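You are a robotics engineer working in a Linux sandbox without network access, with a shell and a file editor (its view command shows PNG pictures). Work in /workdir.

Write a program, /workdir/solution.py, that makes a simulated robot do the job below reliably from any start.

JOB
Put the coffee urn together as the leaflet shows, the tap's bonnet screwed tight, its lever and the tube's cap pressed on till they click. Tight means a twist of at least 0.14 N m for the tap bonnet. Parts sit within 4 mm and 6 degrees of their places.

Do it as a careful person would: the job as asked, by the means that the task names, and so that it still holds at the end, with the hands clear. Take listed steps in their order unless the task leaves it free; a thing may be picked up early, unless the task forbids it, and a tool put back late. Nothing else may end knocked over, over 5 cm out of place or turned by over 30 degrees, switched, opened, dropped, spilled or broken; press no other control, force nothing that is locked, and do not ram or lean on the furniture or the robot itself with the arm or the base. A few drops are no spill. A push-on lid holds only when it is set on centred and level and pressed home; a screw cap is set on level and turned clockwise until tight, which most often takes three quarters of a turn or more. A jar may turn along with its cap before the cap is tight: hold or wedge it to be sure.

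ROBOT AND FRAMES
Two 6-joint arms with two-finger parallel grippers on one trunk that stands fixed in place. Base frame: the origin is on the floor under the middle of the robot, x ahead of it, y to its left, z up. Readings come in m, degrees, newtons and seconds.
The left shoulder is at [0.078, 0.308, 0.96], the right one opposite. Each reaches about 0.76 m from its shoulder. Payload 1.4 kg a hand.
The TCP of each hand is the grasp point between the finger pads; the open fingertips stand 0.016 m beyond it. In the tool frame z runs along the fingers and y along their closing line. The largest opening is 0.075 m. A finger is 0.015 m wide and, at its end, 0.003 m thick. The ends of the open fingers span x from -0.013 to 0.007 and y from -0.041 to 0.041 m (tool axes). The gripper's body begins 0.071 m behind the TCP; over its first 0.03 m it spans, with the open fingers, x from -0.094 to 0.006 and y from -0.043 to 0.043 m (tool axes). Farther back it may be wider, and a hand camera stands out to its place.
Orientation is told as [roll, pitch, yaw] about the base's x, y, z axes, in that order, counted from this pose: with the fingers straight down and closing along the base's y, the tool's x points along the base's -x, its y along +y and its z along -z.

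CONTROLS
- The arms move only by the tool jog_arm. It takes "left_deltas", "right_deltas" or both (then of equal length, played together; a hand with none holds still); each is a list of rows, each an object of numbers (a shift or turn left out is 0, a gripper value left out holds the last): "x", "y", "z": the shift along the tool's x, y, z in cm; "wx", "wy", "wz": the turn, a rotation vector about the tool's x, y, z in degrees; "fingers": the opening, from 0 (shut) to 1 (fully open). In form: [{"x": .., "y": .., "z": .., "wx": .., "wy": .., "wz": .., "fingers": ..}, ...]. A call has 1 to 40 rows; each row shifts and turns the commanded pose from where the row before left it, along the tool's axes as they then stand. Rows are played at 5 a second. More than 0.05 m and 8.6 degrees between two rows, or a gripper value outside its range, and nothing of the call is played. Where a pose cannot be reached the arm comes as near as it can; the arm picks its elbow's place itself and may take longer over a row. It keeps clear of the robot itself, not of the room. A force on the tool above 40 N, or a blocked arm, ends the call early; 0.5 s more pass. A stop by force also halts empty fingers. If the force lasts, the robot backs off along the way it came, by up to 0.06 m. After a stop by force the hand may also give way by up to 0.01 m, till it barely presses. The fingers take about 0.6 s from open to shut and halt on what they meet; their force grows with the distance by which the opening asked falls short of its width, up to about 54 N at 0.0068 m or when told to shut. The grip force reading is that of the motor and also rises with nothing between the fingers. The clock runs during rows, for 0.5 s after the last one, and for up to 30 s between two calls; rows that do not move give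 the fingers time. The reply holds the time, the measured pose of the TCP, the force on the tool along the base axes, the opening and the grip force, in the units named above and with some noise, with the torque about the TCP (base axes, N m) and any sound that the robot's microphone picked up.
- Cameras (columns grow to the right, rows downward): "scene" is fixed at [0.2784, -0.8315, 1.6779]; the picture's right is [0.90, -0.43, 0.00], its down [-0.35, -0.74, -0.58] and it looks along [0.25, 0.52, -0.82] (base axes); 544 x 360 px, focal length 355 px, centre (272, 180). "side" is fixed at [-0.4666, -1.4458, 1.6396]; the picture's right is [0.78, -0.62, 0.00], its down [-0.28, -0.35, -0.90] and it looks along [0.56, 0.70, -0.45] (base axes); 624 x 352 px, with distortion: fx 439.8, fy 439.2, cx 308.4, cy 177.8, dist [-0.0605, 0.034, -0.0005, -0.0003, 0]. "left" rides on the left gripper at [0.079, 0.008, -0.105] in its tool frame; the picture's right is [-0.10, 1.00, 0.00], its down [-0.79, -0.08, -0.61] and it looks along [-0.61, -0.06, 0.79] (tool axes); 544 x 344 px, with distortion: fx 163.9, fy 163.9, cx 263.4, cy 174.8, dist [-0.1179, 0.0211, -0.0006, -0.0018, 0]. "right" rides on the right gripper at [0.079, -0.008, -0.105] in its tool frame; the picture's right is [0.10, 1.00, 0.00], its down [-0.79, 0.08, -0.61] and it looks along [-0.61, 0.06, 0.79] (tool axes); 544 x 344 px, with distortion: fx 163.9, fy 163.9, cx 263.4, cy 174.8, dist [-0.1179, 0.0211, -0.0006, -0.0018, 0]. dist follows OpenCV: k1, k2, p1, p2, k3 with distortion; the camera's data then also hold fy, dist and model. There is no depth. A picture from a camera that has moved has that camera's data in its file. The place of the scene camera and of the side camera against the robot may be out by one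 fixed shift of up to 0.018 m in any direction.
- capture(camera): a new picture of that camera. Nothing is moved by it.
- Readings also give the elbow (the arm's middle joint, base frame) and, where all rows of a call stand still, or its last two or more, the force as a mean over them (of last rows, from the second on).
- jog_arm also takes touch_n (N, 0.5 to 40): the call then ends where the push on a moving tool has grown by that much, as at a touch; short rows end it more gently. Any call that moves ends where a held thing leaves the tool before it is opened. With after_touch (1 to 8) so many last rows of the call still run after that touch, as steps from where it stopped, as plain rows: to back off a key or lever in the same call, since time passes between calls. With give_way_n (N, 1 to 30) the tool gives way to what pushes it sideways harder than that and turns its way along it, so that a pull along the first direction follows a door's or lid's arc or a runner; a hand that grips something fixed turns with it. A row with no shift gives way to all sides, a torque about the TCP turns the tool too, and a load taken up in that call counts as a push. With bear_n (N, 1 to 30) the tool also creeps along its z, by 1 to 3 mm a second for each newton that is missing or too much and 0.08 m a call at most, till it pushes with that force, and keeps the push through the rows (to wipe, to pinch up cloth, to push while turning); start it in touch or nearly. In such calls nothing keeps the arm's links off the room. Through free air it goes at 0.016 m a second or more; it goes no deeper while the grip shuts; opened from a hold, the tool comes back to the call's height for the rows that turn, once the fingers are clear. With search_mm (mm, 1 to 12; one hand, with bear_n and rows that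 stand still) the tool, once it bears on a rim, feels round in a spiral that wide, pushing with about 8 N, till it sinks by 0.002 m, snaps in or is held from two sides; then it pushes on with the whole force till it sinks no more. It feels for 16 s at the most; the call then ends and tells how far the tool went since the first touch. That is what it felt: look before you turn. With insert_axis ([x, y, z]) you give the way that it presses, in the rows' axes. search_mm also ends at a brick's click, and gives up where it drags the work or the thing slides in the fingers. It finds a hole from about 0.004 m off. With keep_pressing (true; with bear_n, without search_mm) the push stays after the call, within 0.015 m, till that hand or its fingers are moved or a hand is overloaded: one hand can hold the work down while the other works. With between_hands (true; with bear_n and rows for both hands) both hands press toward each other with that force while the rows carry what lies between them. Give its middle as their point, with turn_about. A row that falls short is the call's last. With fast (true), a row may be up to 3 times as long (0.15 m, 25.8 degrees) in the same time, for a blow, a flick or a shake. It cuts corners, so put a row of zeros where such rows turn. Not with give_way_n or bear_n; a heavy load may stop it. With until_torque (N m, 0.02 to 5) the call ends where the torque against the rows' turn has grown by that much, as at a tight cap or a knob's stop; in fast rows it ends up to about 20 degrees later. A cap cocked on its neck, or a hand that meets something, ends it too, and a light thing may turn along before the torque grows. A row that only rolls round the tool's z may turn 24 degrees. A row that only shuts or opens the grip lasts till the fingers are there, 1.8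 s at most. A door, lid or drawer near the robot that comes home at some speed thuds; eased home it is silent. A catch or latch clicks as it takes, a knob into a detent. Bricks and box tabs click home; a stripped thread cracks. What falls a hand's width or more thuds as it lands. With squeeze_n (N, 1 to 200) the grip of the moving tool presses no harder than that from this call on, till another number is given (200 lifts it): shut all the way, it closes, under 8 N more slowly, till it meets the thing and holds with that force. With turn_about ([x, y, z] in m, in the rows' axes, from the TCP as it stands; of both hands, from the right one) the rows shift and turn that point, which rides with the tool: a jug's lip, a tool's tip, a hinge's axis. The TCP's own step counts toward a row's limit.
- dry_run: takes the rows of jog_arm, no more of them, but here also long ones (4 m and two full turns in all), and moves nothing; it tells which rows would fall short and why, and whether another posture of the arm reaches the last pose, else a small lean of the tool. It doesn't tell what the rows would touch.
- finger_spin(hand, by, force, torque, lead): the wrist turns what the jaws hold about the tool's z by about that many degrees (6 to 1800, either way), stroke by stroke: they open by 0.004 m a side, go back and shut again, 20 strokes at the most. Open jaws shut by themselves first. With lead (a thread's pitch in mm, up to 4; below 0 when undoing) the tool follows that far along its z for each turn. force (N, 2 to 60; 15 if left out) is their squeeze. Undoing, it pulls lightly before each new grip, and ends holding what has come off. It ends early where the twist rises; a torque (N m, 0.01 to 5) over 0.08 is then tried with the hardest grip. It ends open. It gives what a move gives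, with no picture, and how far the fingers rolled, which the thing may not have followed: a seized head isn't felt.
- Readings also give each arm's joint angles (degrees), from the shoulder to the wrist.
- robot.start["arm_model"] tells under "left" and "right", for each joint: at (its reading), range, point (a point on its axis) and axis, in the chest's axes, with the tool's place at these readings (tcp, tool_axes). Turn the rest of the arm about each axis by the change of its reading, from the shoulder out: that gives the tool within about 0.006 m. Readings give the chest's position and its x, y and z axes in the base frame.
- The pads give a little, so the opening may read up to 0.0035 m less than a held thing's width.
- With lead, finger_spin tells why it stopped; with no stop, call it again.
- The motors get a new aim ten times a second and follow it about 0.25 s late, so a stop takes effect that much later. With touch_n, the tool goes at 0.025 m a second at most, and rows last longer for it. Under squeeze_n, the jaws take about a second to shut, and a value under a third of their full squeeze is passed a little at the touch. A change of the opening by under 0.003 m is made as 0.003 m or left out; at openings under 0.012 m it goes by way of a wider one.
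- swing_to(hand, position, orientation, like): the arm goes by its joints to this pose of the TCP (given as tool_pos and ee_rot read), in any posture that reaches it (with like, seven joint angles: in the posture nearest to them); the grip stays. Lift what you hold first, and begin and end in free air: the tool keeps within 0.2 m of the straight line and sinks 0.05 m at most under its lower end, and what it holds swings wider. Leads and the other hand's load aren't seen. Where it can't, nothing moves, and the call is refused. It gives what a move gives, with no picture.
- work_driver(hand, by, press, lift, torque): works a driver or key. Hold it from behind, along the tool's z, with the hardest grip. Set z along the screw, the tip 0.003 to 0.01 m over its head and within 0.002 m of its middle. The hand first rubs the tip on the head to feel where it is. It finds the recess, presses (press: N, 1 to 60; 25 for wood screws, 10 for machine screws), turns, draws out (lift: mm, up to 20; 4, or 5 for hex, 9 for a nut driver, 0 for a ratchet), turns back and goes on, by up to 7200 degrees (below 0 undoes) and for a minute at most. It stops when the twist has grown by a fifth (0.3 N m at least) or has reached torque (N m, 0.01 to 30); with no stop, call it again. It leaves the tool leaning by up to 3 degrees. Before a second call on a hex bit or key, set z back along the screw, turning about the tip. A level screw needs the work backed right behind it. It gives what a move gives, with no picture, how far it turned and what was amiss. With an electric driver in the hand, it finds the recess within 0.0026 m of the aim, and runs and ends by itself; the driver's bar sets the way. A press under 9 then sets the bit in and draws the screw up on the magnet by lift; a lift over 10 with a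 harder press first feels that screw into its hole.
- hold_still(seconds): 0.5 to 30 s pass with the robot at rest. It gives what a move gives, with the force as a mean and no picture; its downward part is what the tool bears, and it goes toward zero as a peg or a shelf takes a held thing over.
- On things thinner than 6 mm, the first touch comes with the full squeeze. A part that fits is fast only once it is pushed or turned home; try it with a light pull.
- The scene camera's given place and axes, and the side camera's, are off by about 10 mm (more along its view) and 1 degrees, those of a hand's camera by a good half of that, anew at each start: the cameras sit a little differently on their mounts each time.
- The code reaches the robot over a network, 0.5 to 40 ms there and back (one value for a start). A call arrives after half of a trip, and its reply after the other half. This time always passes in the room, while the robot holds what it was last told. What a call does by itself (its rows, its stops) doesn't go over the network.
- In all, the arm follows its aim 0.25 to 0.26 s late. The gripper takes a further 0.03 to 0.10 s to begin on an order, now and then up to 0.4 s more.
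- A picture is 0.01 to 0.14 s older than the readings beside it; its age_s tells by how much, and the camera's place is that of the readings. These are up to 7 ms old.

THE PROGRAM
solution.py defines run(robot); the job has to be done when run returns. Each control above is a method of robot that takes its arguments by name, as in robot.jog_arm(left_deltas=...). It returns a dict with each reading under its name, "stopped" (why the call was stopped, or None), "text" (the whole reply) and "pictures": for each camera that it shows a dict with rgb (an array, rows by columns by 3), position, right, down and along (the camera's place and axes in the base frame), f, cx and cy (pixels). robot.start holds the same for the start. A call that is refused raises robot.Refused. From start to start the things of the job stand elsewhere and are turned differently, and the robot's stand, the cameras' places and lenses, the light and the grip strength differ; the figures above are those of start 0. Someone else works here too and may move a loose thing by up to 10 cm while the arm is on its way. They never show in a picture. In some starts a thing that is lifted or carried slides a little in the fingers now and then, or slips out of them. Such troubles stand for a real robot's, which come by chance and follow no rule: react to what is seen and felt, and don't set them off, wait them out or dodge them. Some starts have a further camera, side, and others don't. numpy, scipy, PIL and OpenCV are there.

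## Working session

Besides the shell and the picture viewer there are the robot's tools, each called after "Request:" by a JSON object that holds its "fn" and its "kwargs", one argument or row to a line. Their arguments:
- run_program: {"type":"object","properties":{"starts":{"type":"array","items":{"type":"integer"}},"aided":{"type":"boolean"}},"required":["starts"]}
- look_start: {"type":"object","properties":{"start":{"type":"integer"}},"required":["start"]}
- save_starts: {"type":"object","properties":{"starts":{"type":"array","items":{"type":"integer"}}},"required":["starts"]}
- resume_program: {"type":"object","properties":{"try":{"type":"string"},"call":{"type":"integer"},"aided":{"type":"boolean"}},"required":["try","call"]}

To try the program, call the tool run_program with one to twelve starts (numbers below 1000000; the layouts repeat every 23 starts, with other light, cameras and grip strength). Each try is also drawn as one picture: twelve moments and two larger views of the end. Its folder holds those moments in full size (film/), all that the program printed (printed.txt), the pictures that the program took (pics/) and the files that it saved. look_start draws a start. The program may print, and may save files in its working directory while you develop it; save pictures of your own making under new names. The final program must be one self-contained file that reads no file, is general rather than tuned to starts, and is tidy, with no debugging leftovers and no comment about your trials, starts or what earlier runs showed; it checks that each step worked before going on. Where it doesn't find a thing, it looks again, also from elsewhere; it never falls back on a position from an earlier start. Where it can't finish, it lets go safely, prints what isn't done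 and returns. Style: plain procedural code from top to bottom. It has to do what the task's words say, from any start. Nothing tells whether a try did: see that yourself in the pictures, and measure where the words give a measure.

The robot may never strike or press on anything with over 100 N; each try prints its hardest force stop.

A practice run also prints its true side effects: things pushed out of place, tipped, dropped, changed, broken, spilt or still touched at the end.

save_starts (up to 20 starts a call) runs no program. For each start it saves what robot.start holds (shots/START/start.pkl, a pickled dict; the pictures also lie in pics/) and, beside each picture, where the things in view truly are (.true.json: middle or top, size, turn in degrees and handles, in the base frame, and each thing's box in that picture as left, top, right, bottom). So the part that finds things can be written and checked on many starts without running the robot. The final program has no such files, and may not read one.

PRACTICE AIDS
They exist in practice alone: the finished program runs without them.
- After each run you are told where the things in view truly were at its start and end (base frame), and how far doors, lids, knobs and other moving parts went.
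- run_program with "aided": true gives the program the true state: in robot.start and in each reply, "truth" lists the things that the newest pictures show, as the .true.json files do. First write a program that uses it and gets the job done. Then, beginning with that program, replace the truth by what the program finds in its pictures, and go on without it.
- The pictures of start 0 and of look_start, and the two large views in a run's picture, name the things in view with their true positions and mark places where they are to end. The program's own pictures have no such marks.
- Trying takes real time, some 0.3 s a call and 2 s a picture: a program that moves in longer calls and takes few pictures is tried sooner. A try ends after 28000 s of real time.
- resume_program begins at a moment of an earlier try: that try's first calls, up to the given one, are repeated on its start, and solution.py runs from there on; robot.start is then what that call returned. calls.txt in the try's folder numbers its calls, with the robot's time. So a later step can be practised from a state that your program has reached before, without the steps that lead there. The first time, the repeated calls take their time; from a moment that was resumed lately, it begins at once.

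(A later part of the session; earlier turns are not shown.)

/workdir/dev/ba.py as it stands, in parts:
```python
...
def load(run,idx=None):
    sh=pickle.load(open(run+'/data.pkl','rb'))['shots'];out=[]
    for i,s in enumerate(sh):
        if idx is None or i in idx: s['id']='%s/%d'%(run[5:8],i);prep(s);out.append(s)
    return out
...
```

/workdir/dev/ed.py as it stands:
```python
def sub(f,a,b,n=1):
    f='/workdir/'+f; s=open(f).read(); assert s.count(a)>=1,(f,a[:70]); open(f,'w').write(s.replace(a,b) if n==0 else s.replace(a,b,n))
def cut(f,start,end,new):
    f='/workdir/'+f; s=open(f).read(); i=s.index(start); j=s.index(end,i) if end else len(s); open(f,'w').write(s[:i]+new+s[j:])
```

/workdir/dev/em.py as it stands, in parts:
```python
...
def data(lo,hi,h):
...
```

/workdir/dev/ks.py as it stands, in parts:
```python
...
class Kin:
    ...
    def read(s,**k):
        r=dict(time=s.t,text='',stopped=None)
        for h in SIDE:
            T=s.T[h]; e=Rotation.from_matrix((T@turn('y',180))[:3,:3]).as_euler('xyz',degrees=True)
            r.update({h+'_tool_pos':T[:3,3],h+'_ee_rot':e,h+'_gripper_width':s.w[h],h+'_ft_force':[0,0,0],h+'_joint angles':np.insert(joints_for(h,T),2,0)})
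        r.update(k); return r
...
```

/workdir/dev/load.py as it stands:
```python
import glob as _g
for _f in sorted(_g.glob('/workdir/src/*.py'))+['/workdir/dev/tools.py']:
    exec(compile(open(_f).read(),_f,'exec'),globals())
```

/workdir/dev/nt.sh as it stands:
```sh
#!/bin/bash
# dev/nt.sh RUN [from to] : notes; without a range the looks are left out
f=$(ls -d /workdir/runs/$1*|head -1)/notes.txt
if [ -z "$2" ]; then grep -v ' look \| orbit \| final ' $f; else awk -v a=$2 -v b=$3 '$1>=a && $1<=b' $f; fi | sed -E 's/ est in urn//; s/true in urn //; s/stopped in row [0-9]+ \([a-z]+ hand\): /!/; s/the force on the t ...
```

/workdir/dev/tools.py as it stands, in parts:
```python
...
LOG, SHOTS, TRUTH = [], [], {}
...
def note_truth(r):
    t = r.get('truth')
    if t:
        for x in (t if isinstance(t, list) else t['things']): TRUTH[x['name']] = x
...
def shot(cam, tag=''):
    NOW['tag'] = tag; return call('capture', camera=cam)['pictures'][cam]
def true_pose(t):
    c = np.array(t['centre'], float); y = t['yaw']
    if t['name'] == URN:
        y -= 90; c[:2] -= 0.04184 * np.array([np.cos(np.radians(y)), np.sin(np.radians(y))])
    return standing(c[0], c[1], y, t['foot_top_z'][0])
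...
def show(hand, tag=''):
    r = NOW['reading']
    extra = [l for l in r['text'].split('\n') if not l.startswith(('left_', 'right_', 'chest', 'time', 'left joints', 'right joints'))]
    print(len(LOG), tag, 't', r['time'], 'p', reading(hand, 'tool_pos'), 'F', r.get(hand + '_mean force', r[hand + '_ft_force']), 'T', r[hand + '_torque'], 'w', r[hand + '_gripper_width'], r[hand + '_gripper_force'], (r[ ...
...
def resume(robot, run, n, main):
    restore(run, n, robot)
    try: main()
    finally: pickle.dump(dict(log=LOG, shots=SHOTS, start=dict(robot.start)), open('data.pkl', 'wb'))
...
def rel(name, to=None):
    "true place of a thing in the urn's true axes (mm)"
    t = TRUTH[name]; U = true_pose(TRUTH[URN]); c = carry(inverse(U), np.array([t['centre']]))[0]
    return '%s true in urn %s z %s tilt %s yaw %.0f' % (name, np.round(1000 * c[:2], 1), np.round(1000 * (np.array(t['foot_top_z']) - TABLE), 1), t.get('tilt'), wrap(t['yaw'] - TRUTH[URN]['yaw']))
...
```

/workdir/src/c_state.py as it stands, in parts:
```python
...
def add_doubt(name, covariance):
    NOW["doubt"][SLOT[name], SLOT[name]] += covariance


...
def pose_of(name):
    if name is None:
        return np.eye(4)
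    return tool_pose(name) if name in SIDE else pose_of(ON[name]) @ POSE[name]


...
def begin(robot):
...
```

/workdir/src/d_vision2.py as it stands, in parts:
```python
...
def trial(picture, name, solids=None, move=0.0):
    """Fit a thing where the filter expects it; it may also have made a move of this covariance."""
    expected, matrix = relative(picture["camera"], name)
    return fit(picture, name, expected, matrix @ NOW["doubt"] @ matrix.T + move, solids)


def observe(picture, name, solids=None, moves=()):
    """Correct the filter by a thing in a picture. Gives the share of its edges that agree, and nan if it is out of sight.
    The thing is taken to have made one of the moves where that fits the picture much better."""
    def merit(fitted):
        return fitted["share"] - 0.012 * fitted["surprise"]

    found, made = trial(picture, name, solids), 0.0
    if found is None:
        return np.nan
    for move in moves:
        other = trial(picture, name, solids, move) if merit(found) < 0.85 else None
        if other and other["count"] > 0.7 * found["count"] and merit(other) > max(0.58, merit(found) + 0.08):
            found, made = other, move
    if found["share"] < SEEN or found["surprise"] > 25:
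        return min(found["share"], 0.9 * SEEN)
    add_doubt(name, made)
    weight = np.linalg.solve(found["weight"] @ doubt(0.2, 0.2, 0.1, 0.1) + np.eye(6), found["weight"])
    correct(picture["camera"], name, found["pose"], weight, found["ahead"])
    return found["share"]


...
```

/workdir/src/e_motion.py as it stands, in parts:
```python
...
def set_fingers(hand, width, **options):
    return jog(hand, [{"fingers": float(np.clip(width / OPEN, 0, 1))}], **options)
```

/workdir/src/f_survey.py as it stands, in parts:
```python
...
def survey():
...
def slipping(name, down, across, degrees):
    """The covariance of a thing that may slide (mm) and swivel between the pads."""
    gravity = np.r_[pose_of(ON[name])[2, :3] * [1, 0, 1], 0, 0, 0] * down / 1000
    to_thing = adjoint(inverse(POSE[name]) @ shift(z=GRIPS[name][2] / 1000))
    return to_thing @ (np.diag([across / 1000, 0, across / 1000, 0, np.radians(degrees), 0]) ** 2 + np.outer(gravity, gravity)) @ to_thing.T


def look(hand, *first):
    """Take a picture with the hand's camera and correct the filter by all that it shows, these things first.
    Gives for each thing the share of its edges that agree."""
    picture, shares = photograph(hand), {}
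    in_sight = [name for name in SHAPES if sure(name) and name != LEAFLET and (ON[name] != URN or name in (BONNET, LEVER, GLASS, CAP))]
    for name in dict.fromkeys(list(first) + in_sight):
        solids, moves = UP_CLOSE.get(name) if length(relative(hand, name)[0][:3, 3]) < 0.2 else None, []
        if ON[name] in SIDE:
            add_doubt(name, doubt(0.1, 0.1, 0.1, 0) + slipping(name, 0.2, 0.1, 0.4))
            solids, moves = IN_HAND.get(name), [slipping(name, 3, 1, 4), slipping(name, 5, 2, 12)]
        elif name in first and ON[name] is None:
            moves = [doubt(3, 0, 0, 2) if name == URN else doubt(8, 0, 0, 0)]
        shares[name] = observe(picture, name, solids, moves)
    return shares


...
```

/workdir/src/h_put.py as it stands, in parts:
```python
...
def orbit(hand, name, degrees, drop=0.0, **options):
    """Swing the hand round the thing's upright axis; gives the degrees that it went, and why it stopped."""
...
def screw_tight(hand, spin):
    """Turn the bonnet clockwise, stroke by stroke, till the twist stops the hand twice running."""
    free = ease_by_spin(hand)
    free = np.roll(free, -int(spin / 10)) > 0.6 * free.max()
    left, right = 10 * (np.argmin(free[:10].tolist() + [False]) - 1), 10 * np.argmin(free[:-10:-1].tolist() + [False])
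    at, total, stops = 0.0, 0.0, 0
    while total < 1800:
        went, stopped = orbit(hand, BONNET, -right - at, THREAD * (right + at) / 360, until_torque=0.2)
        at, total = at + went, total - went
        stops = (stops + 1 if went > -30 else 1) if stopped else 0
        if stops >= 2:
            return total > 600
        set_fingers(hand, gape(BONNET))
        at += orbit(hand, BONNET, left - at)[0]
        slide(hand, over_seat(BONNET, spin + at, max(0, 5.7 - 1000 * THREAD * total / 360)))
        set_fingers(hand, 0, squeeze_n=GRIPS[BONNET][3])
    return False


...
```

Request:
{"fn": "run_program", "kwargs": {
  "starts": [3,15],
  "aided": true
}}

```text
start 3: the program crashed; ended at 0 s after 0 calls; force stops 0; side effects: none; picture: runs/029_start3/film.png
truly, at the start (base frame, m): coffee urn middle [0.634, -0.005, 0.87], turned -96.0 degrees; tap plunger middle [0.399, 0.29, 0.789], turned -93.0 degrees; tap spring middle [0.396, 0.235, 0.77], turned -93.0 degrees; sight tube middle [0.39, 0.12, 0.831], turned -93.0 degrees; pump stem middle [0.343, -0.273, 0.835], turned 157.0 degrees; coffee basket middle [0.583, -0.282, 0.775], turned 83.0 degrees; spreader plate middle [0.437, -0.515, 0.748], turned 114.0 degrees; urn lid middle [0.729, 0.268, 0.764], turned -113.0 degrees; tap bonnet middle [0.363, -0.157, 0.749], turned 75.0 degrees; tap lever middle [0.393, 0.177, 0.788], turned -93.0 degrees; tube cap middle [0.481, -0.175, 0.752], turned -108.0 degrees; tap parts board middle [0.394, 0.205, 0.756], turned -93.0 degrees
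truly, at the end (base frame, m): coffee urn middle [0.634, -0.005, 0.87], turned -96.0 degrees; tap plunger middle [0.399, 0.29, 0.789], turned -93.0 degrees; tap spring middle [0.396, 0.235, 0.77], turned -93.0 degrees; sight tube middle [0.39, 0.12, 0.831], turned -93.0 degrees; pump stem middle [0.343, -0.273, 0.835], turned 157.0 degrees; coffee basket middle [0.583, -0.282, 0.775], turned 83.0 degrees; spreader plate middle [0.437, -0.515, 0.748], turned 114.0 degrees; urn lid middle [0.729, 0.268, 0.764], turned -113.0 degrees; tap bonnet middle [0.363, -0.157, 0.749], turned 75.0 degrees; tap lever middle [0.393, 0.177, 0.788], turned -93.0 degrees; tube cap middle [0.481, -0.175, 0.752], turned -108.0 degrees; tap parts board middle [0.394, 0.205, 0.756], turned -93.0 degrees
Traceback (most recent call last):
  File "/workdir/dev/tools.py", line 171, in full
    try: _run(robot)
         ~~~~^^^^^^^
  File "/workdir/src/j_main.py", line 53, in run
    survey()
    ~~~~~~^^
  File "/workdir/dev/tools.py", line 131, in g
    held = dict(HELD); r = f(*a, **k); after(held, r, *a, **k); return r
                           ~^^^^^^^^^
  File "/workdir/src/f_survey.py", line 147, in survey
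    observe(picture, hand)
    ~~~~~~~^^^^^^^^^^^^^^^
  File "/workdir/dev/tools.py", line 84, in observe
    VERB['all'] = []; r = _observe(picture, name, *a, **k); VERB['pic'] = picture; fs = [f for f in VERB['all'] if f]
                          ~~~~~~~~^^^^^^^^^^^^^^^^^^^^^^^^
  File "/workdir/src/d_vision2.py", line 35, in observe
    add_doubt(name, made)
    ~~~~~~~~~^^^^^^^^^^^^
  File "/workdir/src/c_state.py", line 36, in add_doubt
    NOW["doubt"][SLOT[name], SLOT[name]] += covariance
                 ~~~~^^^^^^
KeyError: 'left'

start 15: the program crashed; ended at 0 s after 0 calls; force stops 0; side effects: none; picture: runs/029_start15/film.png
truly, at the start (base frame, m): coffee urn middle [0.702, -0.042, 0.87], turned 92.0 degrees; tap plunger middle [0.45, 0.307, 0.789], turned -59.0 degrees; tap spring middle [0.478, 0.26, 0.77], turned -59.0 degrees; sight tube middle [0.537, 0.161, 0.831], turned -59.0 degrees; pump stem middle [0.475, -0.316, 0.835], turned 147.0 degrees; coffee basket middle [0.693, -0.329, 0.775], turned 67.0 degrees; spreader plate middle [0.55, -0.522, 0.748], turned 93.0 degrees; urn lid middle [0.749, 0.234, 0.764], turned 107.0 degrees; tap bonnet middle [0.491, -0.118, 0.749], turned 111.0 degrees; tap lever middle [0.508, 0.21, 0.788], turned -59.0 degrees; tube cap middle [0.5, -0.04, 0.752], turned -57.0 degrees; tap parts board middle [0.493, 0.234, 0.756], turned -59.0 degrees
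truly, at the end (base frame, m): coffee urn middle [0.702, -0.042, 0.87], turned 92.0 degrees; tap plunger middle [0.45, 0.307, 0.789], turned -59.0 degrees; tap spring middle [0.478, 0.26, 0.77], turned -59.0 degrees; sight tube middle [0.537, 0.161, 0.831], turned -59.0 degrees; pump stem middle [0.475, -0.316, 0.835], turned 147.0 degrees; coffee basket middle [0.693, -0.329, 0.775], turned 67.0 degrees; spreader plate middle [0.55, -0.522, 0.748], turned 93.0 degrees; urn lid middle [0.749, 0.234, 0.764], turned 107.0 degrees; tap bonnet middle [0.491, -0.118, 0.749], turned 111.0 degrees; tap lever middle [0.508, 0.21, 0.788], turned -59.0 degrees; tube cap middle [0.5, -0.04, 0.752], turned -57.0 degrees; tap parts board middle [0.493, 0.234, 0.756], turned -59.0 degrees
Traceback (most recent call last):
  File "/workdir/dev/tools.py", line 171, in full
    try: _run(robot)
         ~~~~^^^^^^^
  File "/workdir/src/j_main.py", line 53, in run
    survey()
    ~~~~~~^^
  File "/workdir/dev/tools.py", line 131, in g
    held = dict(HELD); r = f(*a, **k); after(held, r, *a, **k); return r
                           ~^^^^^^^^^
  File "/workdir/src/f_survey.py", line 147, in survey
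    observe(picture, hand)
    ~~~~~~~^^^^^^^^^^^^^^^
  File "/workdir/dev/tools.py", line 84, in observe
    VERB['all'] = []; r = _observe(picture, name, *a, **k); VERB['pic'] = picture; fs = [f for f in VERB['all'] if f]
                          ~~~~~~~~^^^^^^^^^^^^^^^^^^^^^^^^
  File "/workdir/src/d_vision2.py", line 35, in observe
    add_doubt(name, made)
    ~~~~~~~~~^^^^^^^^^^^^
  File "/workdir/src/c_state.py", line 36, in add_doubt
    NOW["doubt"][SLOT[name], SLOT[name]] += covariance
                 ~~~~^^^^^^
KeyError: 'left'
```

```bash
cd /workdir && python3 - <<'EOF'
exec(open('dev/ed.py').read())
sub('src/d_vision2.py','found, made = trial(picture, name, solids), 0.0','found, made = trial(picture, name, solids), None')
sub('src/d_vision2.py','    add_doubt(name, made)\n','    if made is not None:\n        add_doubt(name, made)\n')
EOF
cat > dev/rp.py <<'EOF'
# python3 dev/rp.py RUN : replay the survey of a run with the present code
import os,sys; os.makedirs('/tmp/rp',exist_ok=True); os.chdir('/tmp/rp'); os.system('rm -f notes.txt')
exec(open('/workdir/dev/load.py').read())
class Replay:
    class Refused(Exception): pass
    def __init__(s,run):
        s.d=pickle.load(open(glob.glob(f'/workdir/runs/{run}*/data.pkl')[0],'rb')); s.start=s.d['start']; s.k=0; s.shots={p['n']:p for p in s.d['shots']}
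    def __getattr__(s,name):
        def f(**k):
            if name=='capture':
                while s.d['log'][s.k][1]!='capture' or s.d['log'][s.k][2]!=k: s.k+=1
            elif s.d['log'][s.k][1]=='capture': return dict(s.d['log'][s.k-1][3]) if 'left_tool_pos' in s.d['log'][s.k-1][3] else dict(NOW['reading'])
            n,c,kk,r=s.d['log'][s.k]; s.k+=1; r=dict(r)
            if c=='capture': r['pictures']={k['camera']:{a:b for a,b in s.shots[n].items() if a not in('cam','n','tag','read','truth','held','on','bent','pose')}}
            return r
        return f
if __name__=='__main__':
  for run in sys.argv[1:]:
    robot=Replay(run); t0=time.time(); begin(robot); note_truth(robot.start); survey()
    print(run,'%.0fs'%(time.time()-t0),ASTRAY,' '.join('%s %s'%(n.split()[-1],np.round(1000*(pose_of(n)-true_pose(TRUTH[n]))[:2,3]).astype(int)) for n in SHAPES if n in POSE and n in TRUTH))
    look('left',URN); os.system('tail -1 notes.txt')
EOF
python3 dev/rp.py 028_start3 2>&1 | tail -8 | cut -c1-300
```

```text
18 26s look left !lid 0.06/70/0 
028_start3 29s set() urn [ 2 -5] board [ 3 -3] plunger [ 3 -4] spring [ 3 -3] lever [ 2 -3] tube [ 2 -3] bonnet [ 1 -4] cap [ 2 -5] stem [ 0 -3] basket [ 0 -5] plate [-1 -4] lid [ 2 -6]
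```

Request:
{"fn": "run_program", "kwargs": {
  "starts": [3,15],
  "aided": true
}}

```text
start 3: the program ran to its end; ended at 617 s after 408 calls; force stops 0; side effects: none; picture: runs/030_start3/film.png
truly, at the start (base frame, m): coffee urn middle [0.634, -0.005, 0.87], turned -96.0 degrees; tap plunger middle [0.399, 0.29, 0.789], turned -93.0 degrees; tap spring middle [0.396, 0.235, 0.77], turned -93.0 degrees; sight tube middle [0.39, 0.12, 0.831], turned -93.0 degrees; pump stem middle [0.343, -0.273, 0.835], turned 157.0 degrees; coffee basket middle [0.583, -0.282, 0.775], turned 83.0 degrees; spreader plate middle [0.437, -0.515, 0.748], turned 114.0 degrees; urn lid middle [0.729, 0.268, 0.764], turned -113.0 degrees; tap bonnet middle [0.363, -0.157, 0.749], turned 75.0 degrees; tap lever middle [0.393, 0.177, 0.788], turned -93.0 degrees; tube cap middle [0.481, -0.175, 0.752], turned -108.0 degrees; tap parts board middle [0.394, 0.205, 0.756], turned -93.0 degrees
truly, at the end (base frame, m): coffee urn middle [0.518, -0.031, 0.87], turned -86.0 degrees; tap plunger middle [0.397, -0.04, 0.845], turned -125.0 degrees; sight tube middle [0.497, -0.132, 0.91], turned -126.0 degrees; pump stem middle [0.56, -0.029, 0.885], turned 160.0 degrees; coffee basket middle [0.561, -0.028, 0.937], turned 116.0 degrees; spreader plate middle [0.561, -0.028, 0.972], turned 167.0 degrees; urn lid middle [0.56, -0.027, 1.015], turned -150.0 degrees; tap bonnet middle [0.396, -0.04, 0.851], turned 88.0 degrees; tap lever middle [0.397, -0.04, 0.887], turned -86.0 degrees; tube cap middle [0.497, -0.132, 0.99], turned -143.0 degrees

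start 15: the program ran to its end; ended at 814 s after 543 calls; force stops 0; side effects: none; picture: runs/030_start15/film.png
truly, at the start (base frame, m): coffee urn middle [0.702, -0.042, 0.87], turned 92.0 degrees; tap plunger middle [0.45, 0.307, 0.789], turned -59.0 degrees; tap spring middle [0.478, 0.26, 0.77], turned -59.0 degrees; sight tube middle [0.537, 0.161, 0.831], turned -59.0 degrees; pump stem middle [0.475, -0.316, 0.835], turned 147.0 degrees; coffee basket middle [0.693, -0.329, 0.775], turned 67.0 degrees; spreader plate middle [0.55, -0.522, 0.748], turned 93.0 degrees; urn lid middle [0.749, 0.234, 0.764], turned 107.0 degrees; tap bonnet middle [0.491, -0.118, 0.749], turned 111.0 degrees; tap lever middle [0.508, 0.21, 0.788], turned -59.0 degrees; tube cap middle [0.5, -0.04, 0.752], turned -57.0 degrees; tap parts board middle [0.493, 0.234, 0.756], turned -59.0 degrees
truly, at the end (base frame, m): coffee urn middle [0.501, -0.055, 0.87], turned -140.0 degrees; tap plunger middle [0.421, 0.039, 0.845], turned -100.0 degrees; sight tube middle [0.406, -0.097, 0.91], turned -91.0 degrees; pump stem middle [0.528, -0.088, 0.885], turned 177.0 degrees; coffee basket middle [0.528, -0.088, 0.937], turned 108.0 degrees; spreader plate middle [0.529, -0.088, 0.972], turned 143.0 degrees; urn lid middle [0.529, -0.086, 1.015], turned 77.0 degrees; tap bonnet middle [0.422, 0.039, 0.851], turned 163.0 degrees; tap lever middle [0.421, 0.039, 0.887], turned -139.0 degrees; tube cap middle [0.407, -0.097, 0.99], turned -45.0 degrees
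```

```bash
cd /workdir && cat > dev/sm.sh <<'EOF'
#!/bin/bash
# dev/sm.sh RUN : the unusual notes only
for d in /workdir/runs/$1*; do echo "== ${d##*/}: $(grep -c lowered $d/notes.txt) lowered, $(grep -c 'URN TILT' $d/notes.txt) tilted looks, moves: $(grep -o '[a-z]*~[0-9.]* [0-9.]*' $d/notes.txt | tr '\n' ',')"
grep -v ' look \| orbit \| final \| TAKEN \| lowered \| LET GO \| pressed True\|SURVEY' $d/notes.txt | sed -E 's/ est in urn//; s/true in urn //; s/stopped in row [0-9]+ \([a-z]+ hand\): /!/; s/the force on the to[^,]*//; s/array//g; s/ +/ /g; s/\[ /[/g; s/tap |coffee |sight |pump //g; s/([0-9]\.[0-9]{3})[0-9]+/\1/g' | cut -c1-${W:-230}; done
EOF
chmod +x dev/sm.sh; dev/sm.sh 030; W=170 dev/nt.sh 030_start15 | grep -v 'TAKEN\|HAUL\|FIND'
```

```text
== 030_start15: 12 lowered, 0 tilted looks, moves: cap~0.80 0.94,spring~0.45 0.89,urn~0.83 0.86,urn~0.74 0.81,urn~0.76 0.89,urn~0.80 0.86,basket~0.83 0.86,urn~0.78 0.86,urn~0.78 0.82,urn~0.65 0.68,
95 175s FIND urn [0.592 -0.053] -> (([0.590, -0.062, 0.739]), 62) true (([0.591, -0.064, 0.74 ]), 62, 0)
95 175s HAULED left 0.012 planned [0.594 -0.054] 67 urn est [0.590 -0.062] 62 true [0.591 -0.064] 62 tilt 0
132 235s FIND urn [0.571 -0.139] -> (([0.572, -0.132, 0.739]), 108) true (([0.573, -0.134, 0.74 ]), 108, 0)
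132 235s HAULED left 0.012 planned [0.582 -0.105] 111 urn est [0.572 -0.132] 108 true [0.573 -0.134] 108 tilt 0
169 294s FIND urn [0.528 -0.084] -> (([0.527, -0.084, 0.74 ]), 130) true (([0.527, -0.087, 0.74 ]), 130, 0)
169 294s HAULED left 0.030 planned [0.528 -0.079] 131 urn est [0.527 -0.084] 130 true [0.527 -0.087] 130 tilt 0
543 814s END [] real 1120
== 030_start3: 10 lowered, 0 tilted looks, moves: spring~0.50 0.79,urn~0.77 0.81,bonnet~0.57 0.74,bonnet~0.72 1.00,urn~0.70 0.81,lever~0.62 0.71,urn~0.79 0.85,cap~0.66 0.69,urn~0.72 0.79,urn~0.78 0.83,urn~0.75 0.82,urn~0.84 0.88,urn~0.68 0.89,
59 118s FIND urn [0.554 -0.034] -> (([0.559, -0.032, 0.739]), -176) true (([0.559, -0.026, 0.74 ]), -175, 0)
59 118s HAULED right 0.030 planned [0.549 -0.028] -175 urn est [0.559 -0.032] -176 true [0.559 -0.026] -175 tilt 0
408 618s END [] real 892
17 24s SURVEY urn est [0.6588 -0.0403] 2 true [0.6602 -0.0435] 2 tilt 0 []
36 84s lowered left 1.3  bonnet [-168.2 -353.6 0.1] tilt 0.7 | [-169.6 -352.8] z [0. 18.] tilt 0 yaw 16 F [-2.4, -0.2, 2.8] w 42.1 
38 87s LET GO  bonnet [-168.2 -353.6 0.1] tilt 0.7 | [-169.6 -352.8] z [0. 18.] tilt 0 yaw 16
54 112s lowered left 1.9 tube cap [-106.7 -215.4 0.5] tilt 0.3 | [-107.8 -216.9] z [0. 26.] tilt 2 yaw 161 F [-3.3, 0.3, 5.1] w 28.6 
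56 114s LET GO tube cap [-106.7 -215.4 0.5] tilt 0.3 | [-107.8 -216.9] z [0. 25.] tilt 0 yaw 161
189 323s lowered left 0.1  plunger [164. -0.3 80.2] tilt 0.3 | [165.4 -0.5] z [80. 135.] tilt 1 yaw 40 F [0.0, 0.0, 0.3] w 7.7 
192 325s LET GO  plunger [163.6 -0. 80.6] tilt 0.4 | [165.4 -0.5] z [78. 132.] tilt 0 yaw 40
218 357s lowered left 1.2  spring [164.4 0.9 116.2] tilt 0.3 | [165.3 0.9] z [114. 131.] tilt 3 yaw 62 F [0.5, -0.1, 1.1] w 15.8 
221 359s LET GO  spring [164.1 0.9 116.4] tilt 1.2 | [164.6 0.1] z [96. 112.] tilt 0 yaw 59
248 396s lowered left 1.5  bonnet [164.1 -1. 109. ] tilt 0.1 | [164.6 0.1] z [108. 126.] tilt 0 yaw -62 F [-1.5, -2.5, 2.5] w 42.6 
317 526s LET GO  bonnet [165.2 0.3 102.2] tilt 0.1 | [164.6 0.1] z [102. 120.] tilt 0 yaw -57
343 558s lowered left -0.4  lever [164. 0.6 124.1] tilt 0.2 | [165.3 0.9] z [123. 175.] tilt 1 yaw 1 F [0.1, 0.4, -0.3] w 20.0 
348 563s pressed True  lever [164. 2.1 122.3] tilt 0.4 | [165.3 0.9] z [121. 173.] tilt 1 yaw 1 F [-1.5, 1.9, 3.7] w 20.0 
350 566s LET GO  lever [164. 2.1 122.3] tilt 0.4 | [165.3 0.9] z [121. 173.] tilt 0 yaw 1
380 610s lowered left 0.1  tube [69.4 99.6 91.2] tilt 0.5 | [70.7 99.8] z [91. 266.] tilt 0 yaw 48 F [0.2, 1.5, -0.1] w 10.9 
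383 612s LET GO  tube [69.4 99.2 91.2] tilt 0.4 | [70.7 99.8] z [83. 258.] tilt 0 yaw 49
411 648s lowered left -1.2 tube cap [71.2 100.2 243.8] tilt 0.3 | [70.1 99. ] z [242. 268.] tilt 1 yaw 95 F [1.1, 0.6, 0.9] w 28.6 
418 655s pressed True tube cap [71.7 99.7 238.2] tilt 0.4 | [70.1 99. ] z [238. 263.] tilt 0 yaw 95 F [-0.8, -3.0, 3.9] w 28.6 
420 658s LET GO tube cap [71.7 99.7 238.2] tilt 0.4 | [70.1 99. ] z [238. 263.] tilt 0 yaw 95
445 689s lowered left -1.2  stem [1.1 0.1 50.8] tilt 0.1 | [-0. -0.1] z [50. 240.] tilt 0 yaw -43 F [1.3, 0.5, 2.8] w 8.8 
448 691s LET GO  stem [0.4 0.2 50.5] tilt 0.1 | [-0.8 0.5] z [50. 240.] tilt 0 yaw -43
477 729s lowered left -1.4  basket [-0.6 -0.3 165.6] tilt 0.1 | [-0. -0.1] z [163. 234.] tilt 0 yaw -112 F [2.6, 1.4, -1.3] w 16.9 
480 732s LET GO  basket [-0. -0. 165.4] tilt 0.1 | [-0.8 0.5] z [162. 232.] tilt 0 yaw -112
506 766s lowered left 1.2 spreader plate [0.7 0.2 228.2] tilt 0.0 | [-1.3 -1.6] z [226. 245.] tilt 1 yaw -77 F [0.0, 0.2, -0.7] w 30.8 
509 769s LET GO spreader plate [-0.5 0.8 228.5] tilt 0.5 | [-1.4 -0.2] z [224. 240.] tilt 0 yaw -77
538 806s lowered left -1.7   [1.1 1. 250.2] tilt 0.8 | [0.7 -0.8] z [251. 299.] tilt 0 yaw -143 F [-2.0, 0.8, -2.4] w 35.3 !
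541 809s LET GO   [0.7 0.4 250.4] tilt 0.3 | [0.1 -1.5] z [251. 299.] tilt 0 yaw -143
543 814s END [] real 1120
```

```bash
cd /workdir && for r in 030_start3 030_start15; do grep -B1 -A1 ' look [a-z]* \(spring\|bonnet\|lever\|cap\|basket\)~' runs/$r/notes.txt | sed -E 's/ look (left|right) ([^ ]+ [^ ]+).*\|/ \2 |/' | cut -c1-130; done; grep 'orbit' runs/030_start3/notes.txt | tail -3 | sed -E 's/tap bonnet est.*tilt/ /' | cut -c1-220; echo; for r in 030_start3 030_start15; do grep -A1 'LET GO' runs/$r/notes.txt | grep look | cut -d' ' -f5-8 | tr '\n' ';'; echo; done
```

```text
101 177s urn 0.75/261/2 | held err [-0.1  4.  -0.3] tilt est 4.9 true 5
103 180s spring~0.50 0.79/14/2 | held err [ 0.   5.6 -0.9] tilt est 4.0 true 0
105 181s spring 0.85/13/1 | held err [ 0.3  5.6 -0.8] tilt est 1.4 true 4
--
123 204s look right bonnet 0.92/61/1 urn 1.00/37/1 board 0.95/57/0 lever 0.92/26/1 tube 1.00/55/1 cap 1.00/18/0 stem 0.90/150/0 !b
128 209s bonnet~0.57 0.74/47/5 | held err [1.5 4.6 1.3] tilt est 6.5 true 0
128 209s TAKEN right pitch 30 tap bonnet est in urn [208.1 115.2  34.1] tilt 6.6 | true in urn [208.3 112.9] z [34. 52.] tilt 0 ya
--
194 339s look left lever 0.90/49/1 urn 0.88/75/0 board 0.99/107/1 !tube 0.52/46/0 bonnet 0.96/24/1 cap 1.00/17/0 stem 0.90/68/0 !b
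199 343s lever~0.62 0.71/21/0 | held err [-3.   5.3 -0.3] tilt est 1.5 true 1
199 343s TAKEN left pitch 50 tap lever est in urn [ 147.9 -216.    56.5] tilt 1.4 | true in urn [ 148.5 -215.1] z [ 56. 108.] tilt
--
261 430s look right cap 0.75/53/1 urn 0.91/95/0 board 0.90/49/0 !tube 0.50/10/0 bonnet 1.00/20/0 basket 0.81/86/0 
266 435s cap~0.66 0.69/36/1 | held err [2.6 5.8 1.7] tilt est 4.0 true 0
266 435s TAKEN right pitch 40 tube cap est in urn [ 92.9 141.2  32.6] tilt 4.1 | true in urn [ 90.3 141.3] z [33. 58.] tilt 0 yaw 
44 96s look right cap 1.00/53/0 urn 0.81/120/1 board 1.00/77/1 plunger 0.79/28/0 spring 0.86/14/0 lever 0.96/28/0 tube 1.00/64/0 !
49 101s cap~0.80 0.94/36/1 | held err [ 1.2 -3.2  0.7] tilt est 3.5 true 0
49 101s TAKEN right pitch 30 tube cap est in urn [-160.1    8.2   34.4] tilt 3.5 | true in urn [-160.    8.] z [33. 59.] tilt 0 ya
--
214 353s spring 0.67/12/0 | held err [ 0.4 -3.   0. ] tilt est 0.3 true 0
216 354s spring~0.45 0.89/9/2 | held err [ 0.4 -2.1 -1.5] tilt est 2.0 true 1
218 357s lowered left 1.2 tap spring est in urn [164.4   0.9 116.2] tilt 0.3 | true in urn [165.3   0.9] z [114. 131.] tilt 3 yaw 
--
457 703s look right basket 0.83/190/2 !urn 0.41/32/2 lid 0.87/31/1 
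459 705s look right basket~0.83 0.86/181/1 lid 0.83/23/1 
464 710s basket 0.65/79/5 | held err [-1.9 -4.4 -1.6] tilt est 1.9 true 2
171 302s orbit -150 went -150 None   0 yaw -95 [-0.24  0.09  0.02]
176 313s orbit -150 went -90 stopped in row 12 (right hand): the torque grew by the amount asked; the commanded pose is now the measured one   0 yaw 175 [-0.04  0.11 -0.17]
181 321s orbit -150 went -2 stopped in row 2 (right hand): the torque grew by the amount asked; the commanded pose is now the measured one   0 yaw 174 [ 0.02  0.06 -0.18]

urn 0.76/220/5 plunger 1.00/22/2;urn~0.77 0.81/240/1 bonnet 1.00/33/4;urn 0.76/111/1 bonnet 0.80/56/0;urn 0.83/235/1 lever 0.91/55/5;urn 0.75/238/1 tube 0.92/66/0;urn 0.68/270/1 cap 0.86/50/1;urn~0.78 0.83/145/1 stem 0.82/11/2;urn 0.87/108/4 board 1.00/27/5;urn 0.75/147/3 plate 0.99/79/4;urn~0.68 0.89/18/2 lid 0.77/133/3;
bonnet 0.97/61/0 urn 0.83/138/1;cap 1.00/53/0 urn 0.71/63/3;urn 0.84/143/2 plunger 1.00/21/0;urn~0.83 0.86/149/1 board 1.00/43/3;urn 0.65/96/1 bonnet 0.84/62/0;urn 0.81/218/1 lever 0.81/54/7;urn 0.69/173/2 tube 0.96/57/2;urn 0.80/296/0 cap 0.89/53/1;urn 0.80/136/1 !stem 0.48/33/1;urn 0.77/183/2 basket 0.88/106/1;urn 0.74/126/2 plate 0.99/87/3;urn 0.77/56/2 lid 0.88/132/2;
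```

```bash
cd /workdir && python3 - <<'EOF'
exec(open('dev/ed.py').read())
sub('src/f_survey.py','[slipping(name, 3, 1, 4), slipping(name, 5, 2, 12)]','[slipping(name, 3, 1.5, 0.7), slipping(name, 3, 1, 4), slipping(name, 5, 2, 12)]')
EOF
ls runs/030_start3/ck*; cat > solution.py <<'EOF'
exec(open('/workdir/dev/load.py').read())
def main():
    h='right'; show(h); print(rel(BONNET), TRUTH[URN]['yaw'])
    for t in (0.2,0.28,0.28,0.36,0.45,0.55):
        w=orbit(h,BONNET,-40,0,until_torque=t); show(h,'t %.2f went %.1f'%(t,w[0])); shot(h); print(rel(BONNET), TRUTH[URN]['yaw'])
        orbit(h,BONNET,1,0)
def run(robot):
    import glob
    n=min(int(f[-8:-4]) for f in glob.glob('/workdir/runs/030_start3/ck*') if int(f[-8:-4])>181)
    resume(robot,'030_start3',n,main)
EOF
```

```text
runs/030_start3/ck0017.pkl
runs/030_start3/ck0059.pkl
runs/030_start3/ck0083.pkl
runs/030_start3/ck0113.pkl
runs/030_start3/ck0184.pkl
runs/030_start3/ck0218.pkl
runs/030_start3/ck0250.pkl
runs/030_start3/ck0286.pkl
runs/030_start3/ck0313.pkl
runs/030_start3/ck0342.pkl
runs/030_start3/ck0374.pkl
runs/030_start3/ck0407.pkl
```

Request:
{"fn": "resume_program", "kwargs": {
  "try": "030_start3",
  "call": 181,
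  "aided": true
}}

```text
start 3: the program ran to its end; ended at 337 s after 18 calls; force stops 0; side effects: urn bonnet is still touched; picture: runs/031_start3/film.png
truly, at the start (base frame, m): coffee urn middle [0.634, -0.005, 0.87], turned -96.0 degrees; tap plunger middle [0.399, 0.29, 0.789], turned -93.0 degrees; tap spring middle [0.396, 0.235, 0.77], turned -93.0 degrees; sight tube middle [0.39, 0.12, 0.831], turned -93.0 degrees; pump stem middle [0.343, -0.273, 0.835], turned 157.0 degrees; coffee basket middle [0.583, -0.282, 0.775], turned 83.0 degrees; spreader plate middle [0.437, -0.515, 0.748], turned 114.0 degrees; urn lid middle [0.729, 0.268, 0.764], turned -113.0 degrees; tap bonnet middle [0.363, -0.157, 0.749], turned 75.0 degrees; tap lever middle [0.393, 0.177, 0.788], turned -93.0 degrees; tube cap middle [0.481, -0.175, 0.752], turned -108.0 degrees; tap parts board middle [0.394, 0.205, 0.756], turned -93.0 degrees
truly, at the end (base frame, m): coffee urn middle [0.517, -0.03, 0.87], turned -85.0 degrees; tap plunger middle [0.395, -0.04, 0.845], turned -125.0 degrees; tap spring middle [0.394, -0.041, 0.844], turned -104.0 degrees; sight tube middle [0.39, 0.12, 0.831], turned -93.0 degrees; pump stem middle [0.343, -0.273, 0.835], turned 157.0 degrees; coffee basket middle [0.583, -0.282, 0.775], turned 83.0 degrees; spreader plate middle [0.437, -0.515, 0.748], turned 114.0 degrees; urn lid middle [0.729, 0.268, 0.764], turned -113.0 degrees; tap bonnet middle [0.395, -0.041, 0.851], turned 89.0 degrees; tap lever middle [0.393, 0.177, 0.788], turned -93.0 degrees; tube cap middle [0.481, -0.175, 0.752], turned -108.0 degrees; tap parts board middle [0.394, 0.205, 0.756], turned -93.0 degrees
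0  t 320.7 p [ 0.3957 -0.0471  0.866 ] F [-0.7, 0.3, 0.0] T [0.05, 0.06, -0.16] w 0.0414 16.7 stopped in row 2 (right hand): the torque grew by the amount []
tap bonnet true in urn [164.3   0.3] z [102. 120.] tilt 0 yaw 174 -85.0
1 t 0.20 went -0.7 t 321.6 p [ 0.3952 -0.047   0.866 ] F [-2.6, -0.8, -0.5] T [0.04, -0.02, -0.09] w 0.0413 16.6 stopped in row 2 (right hand): the torque grew by the amount []
tap bonnet true in urn [164.3   0.3] z [102. 120.] tilt 0 yaw 174 -85.0
4 t 0.28 went -1.2 t 323.5 p [ 0.3956 -0.0482  0.8663] F [-1.7, -1.6, -0.1] T [0.01, -0.02, -0.06] w 0.0414 17.1 stopped in row 2 (right hand): the torque grew by the amount []
tap bonnet true in urn [164.3   0.3] z [102. 120.] tilt 0 yaw 174 -85.0
7 t 0.28 went -1.9 t 325.4 p [ 0.3951 -0.0475  0.8662] F [-2.2, -1.4, -0.3] T [0.02, 0.07, -0.1] w 0.0419 19.3 stopped in row 2 (right hand): the torque grew by the amount []
tap bonnet true in urn [164.3   0.3] z [102. 120.] tilt 0 yaw 174 -85.0
10 t 0.36 went -2.0 t 327.3 p [ 0.3949 -0.0495  0.8662] F [-3.0, -1.7, -0.3] T [0.02, 0.06, -0.17] w 0.0416 18.7 stopped in row 2 (right hand): the torque grew by the amount []
tap bonnet true in urn [164.3   0.3] z [102. 120.] tilt 0 yaw 174 -85.0
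13 t 0.45 went -39.8 t 331.2 p [ 0.3786 -0.0595  0.8645] F [-2.5, -5.5, 7.2] T [0.13, -0.04, 0.05] w 0.0283 7.7  []
tap bonnet true in urn [164.3   0.3] z [102. 120.] tilt 0 yaw 174 -85.0
16 t 0.55 went -39.7 t 335.6 p [ 0.3599 -0.0481  0.8622] F [-1.9, -2.3, 2.7] T [-0.01, -0.04, -0.07] w 0.0 39.6  []
tap bonnet true in urn [164.3   0.3] z [102. 120.] tilt 0 yaw 174 -85.0
```

```bash
cd /workdir && python3 - <<'EOF'
exec(open('dev/ed.py').read())
sub('src/h_put.py','until_torque=0.2)','until_torque=0.28)')
sub('src/h_put.py','set_fingers(hand, 0, squeeze_n=GRIPS[BONNET][3])','set_fingers(hand, 0, squeeze_n=30)')
EOF
printf "exec(open('/workdir/dev/load.py').read())\nrun = full\n" > solution.py; df -h /workdir | tail -1; du -sh runs/030_start3
```

```text
/dev/vda        252G  3.8G   78G   5% /
281M	runs/030_start3
```

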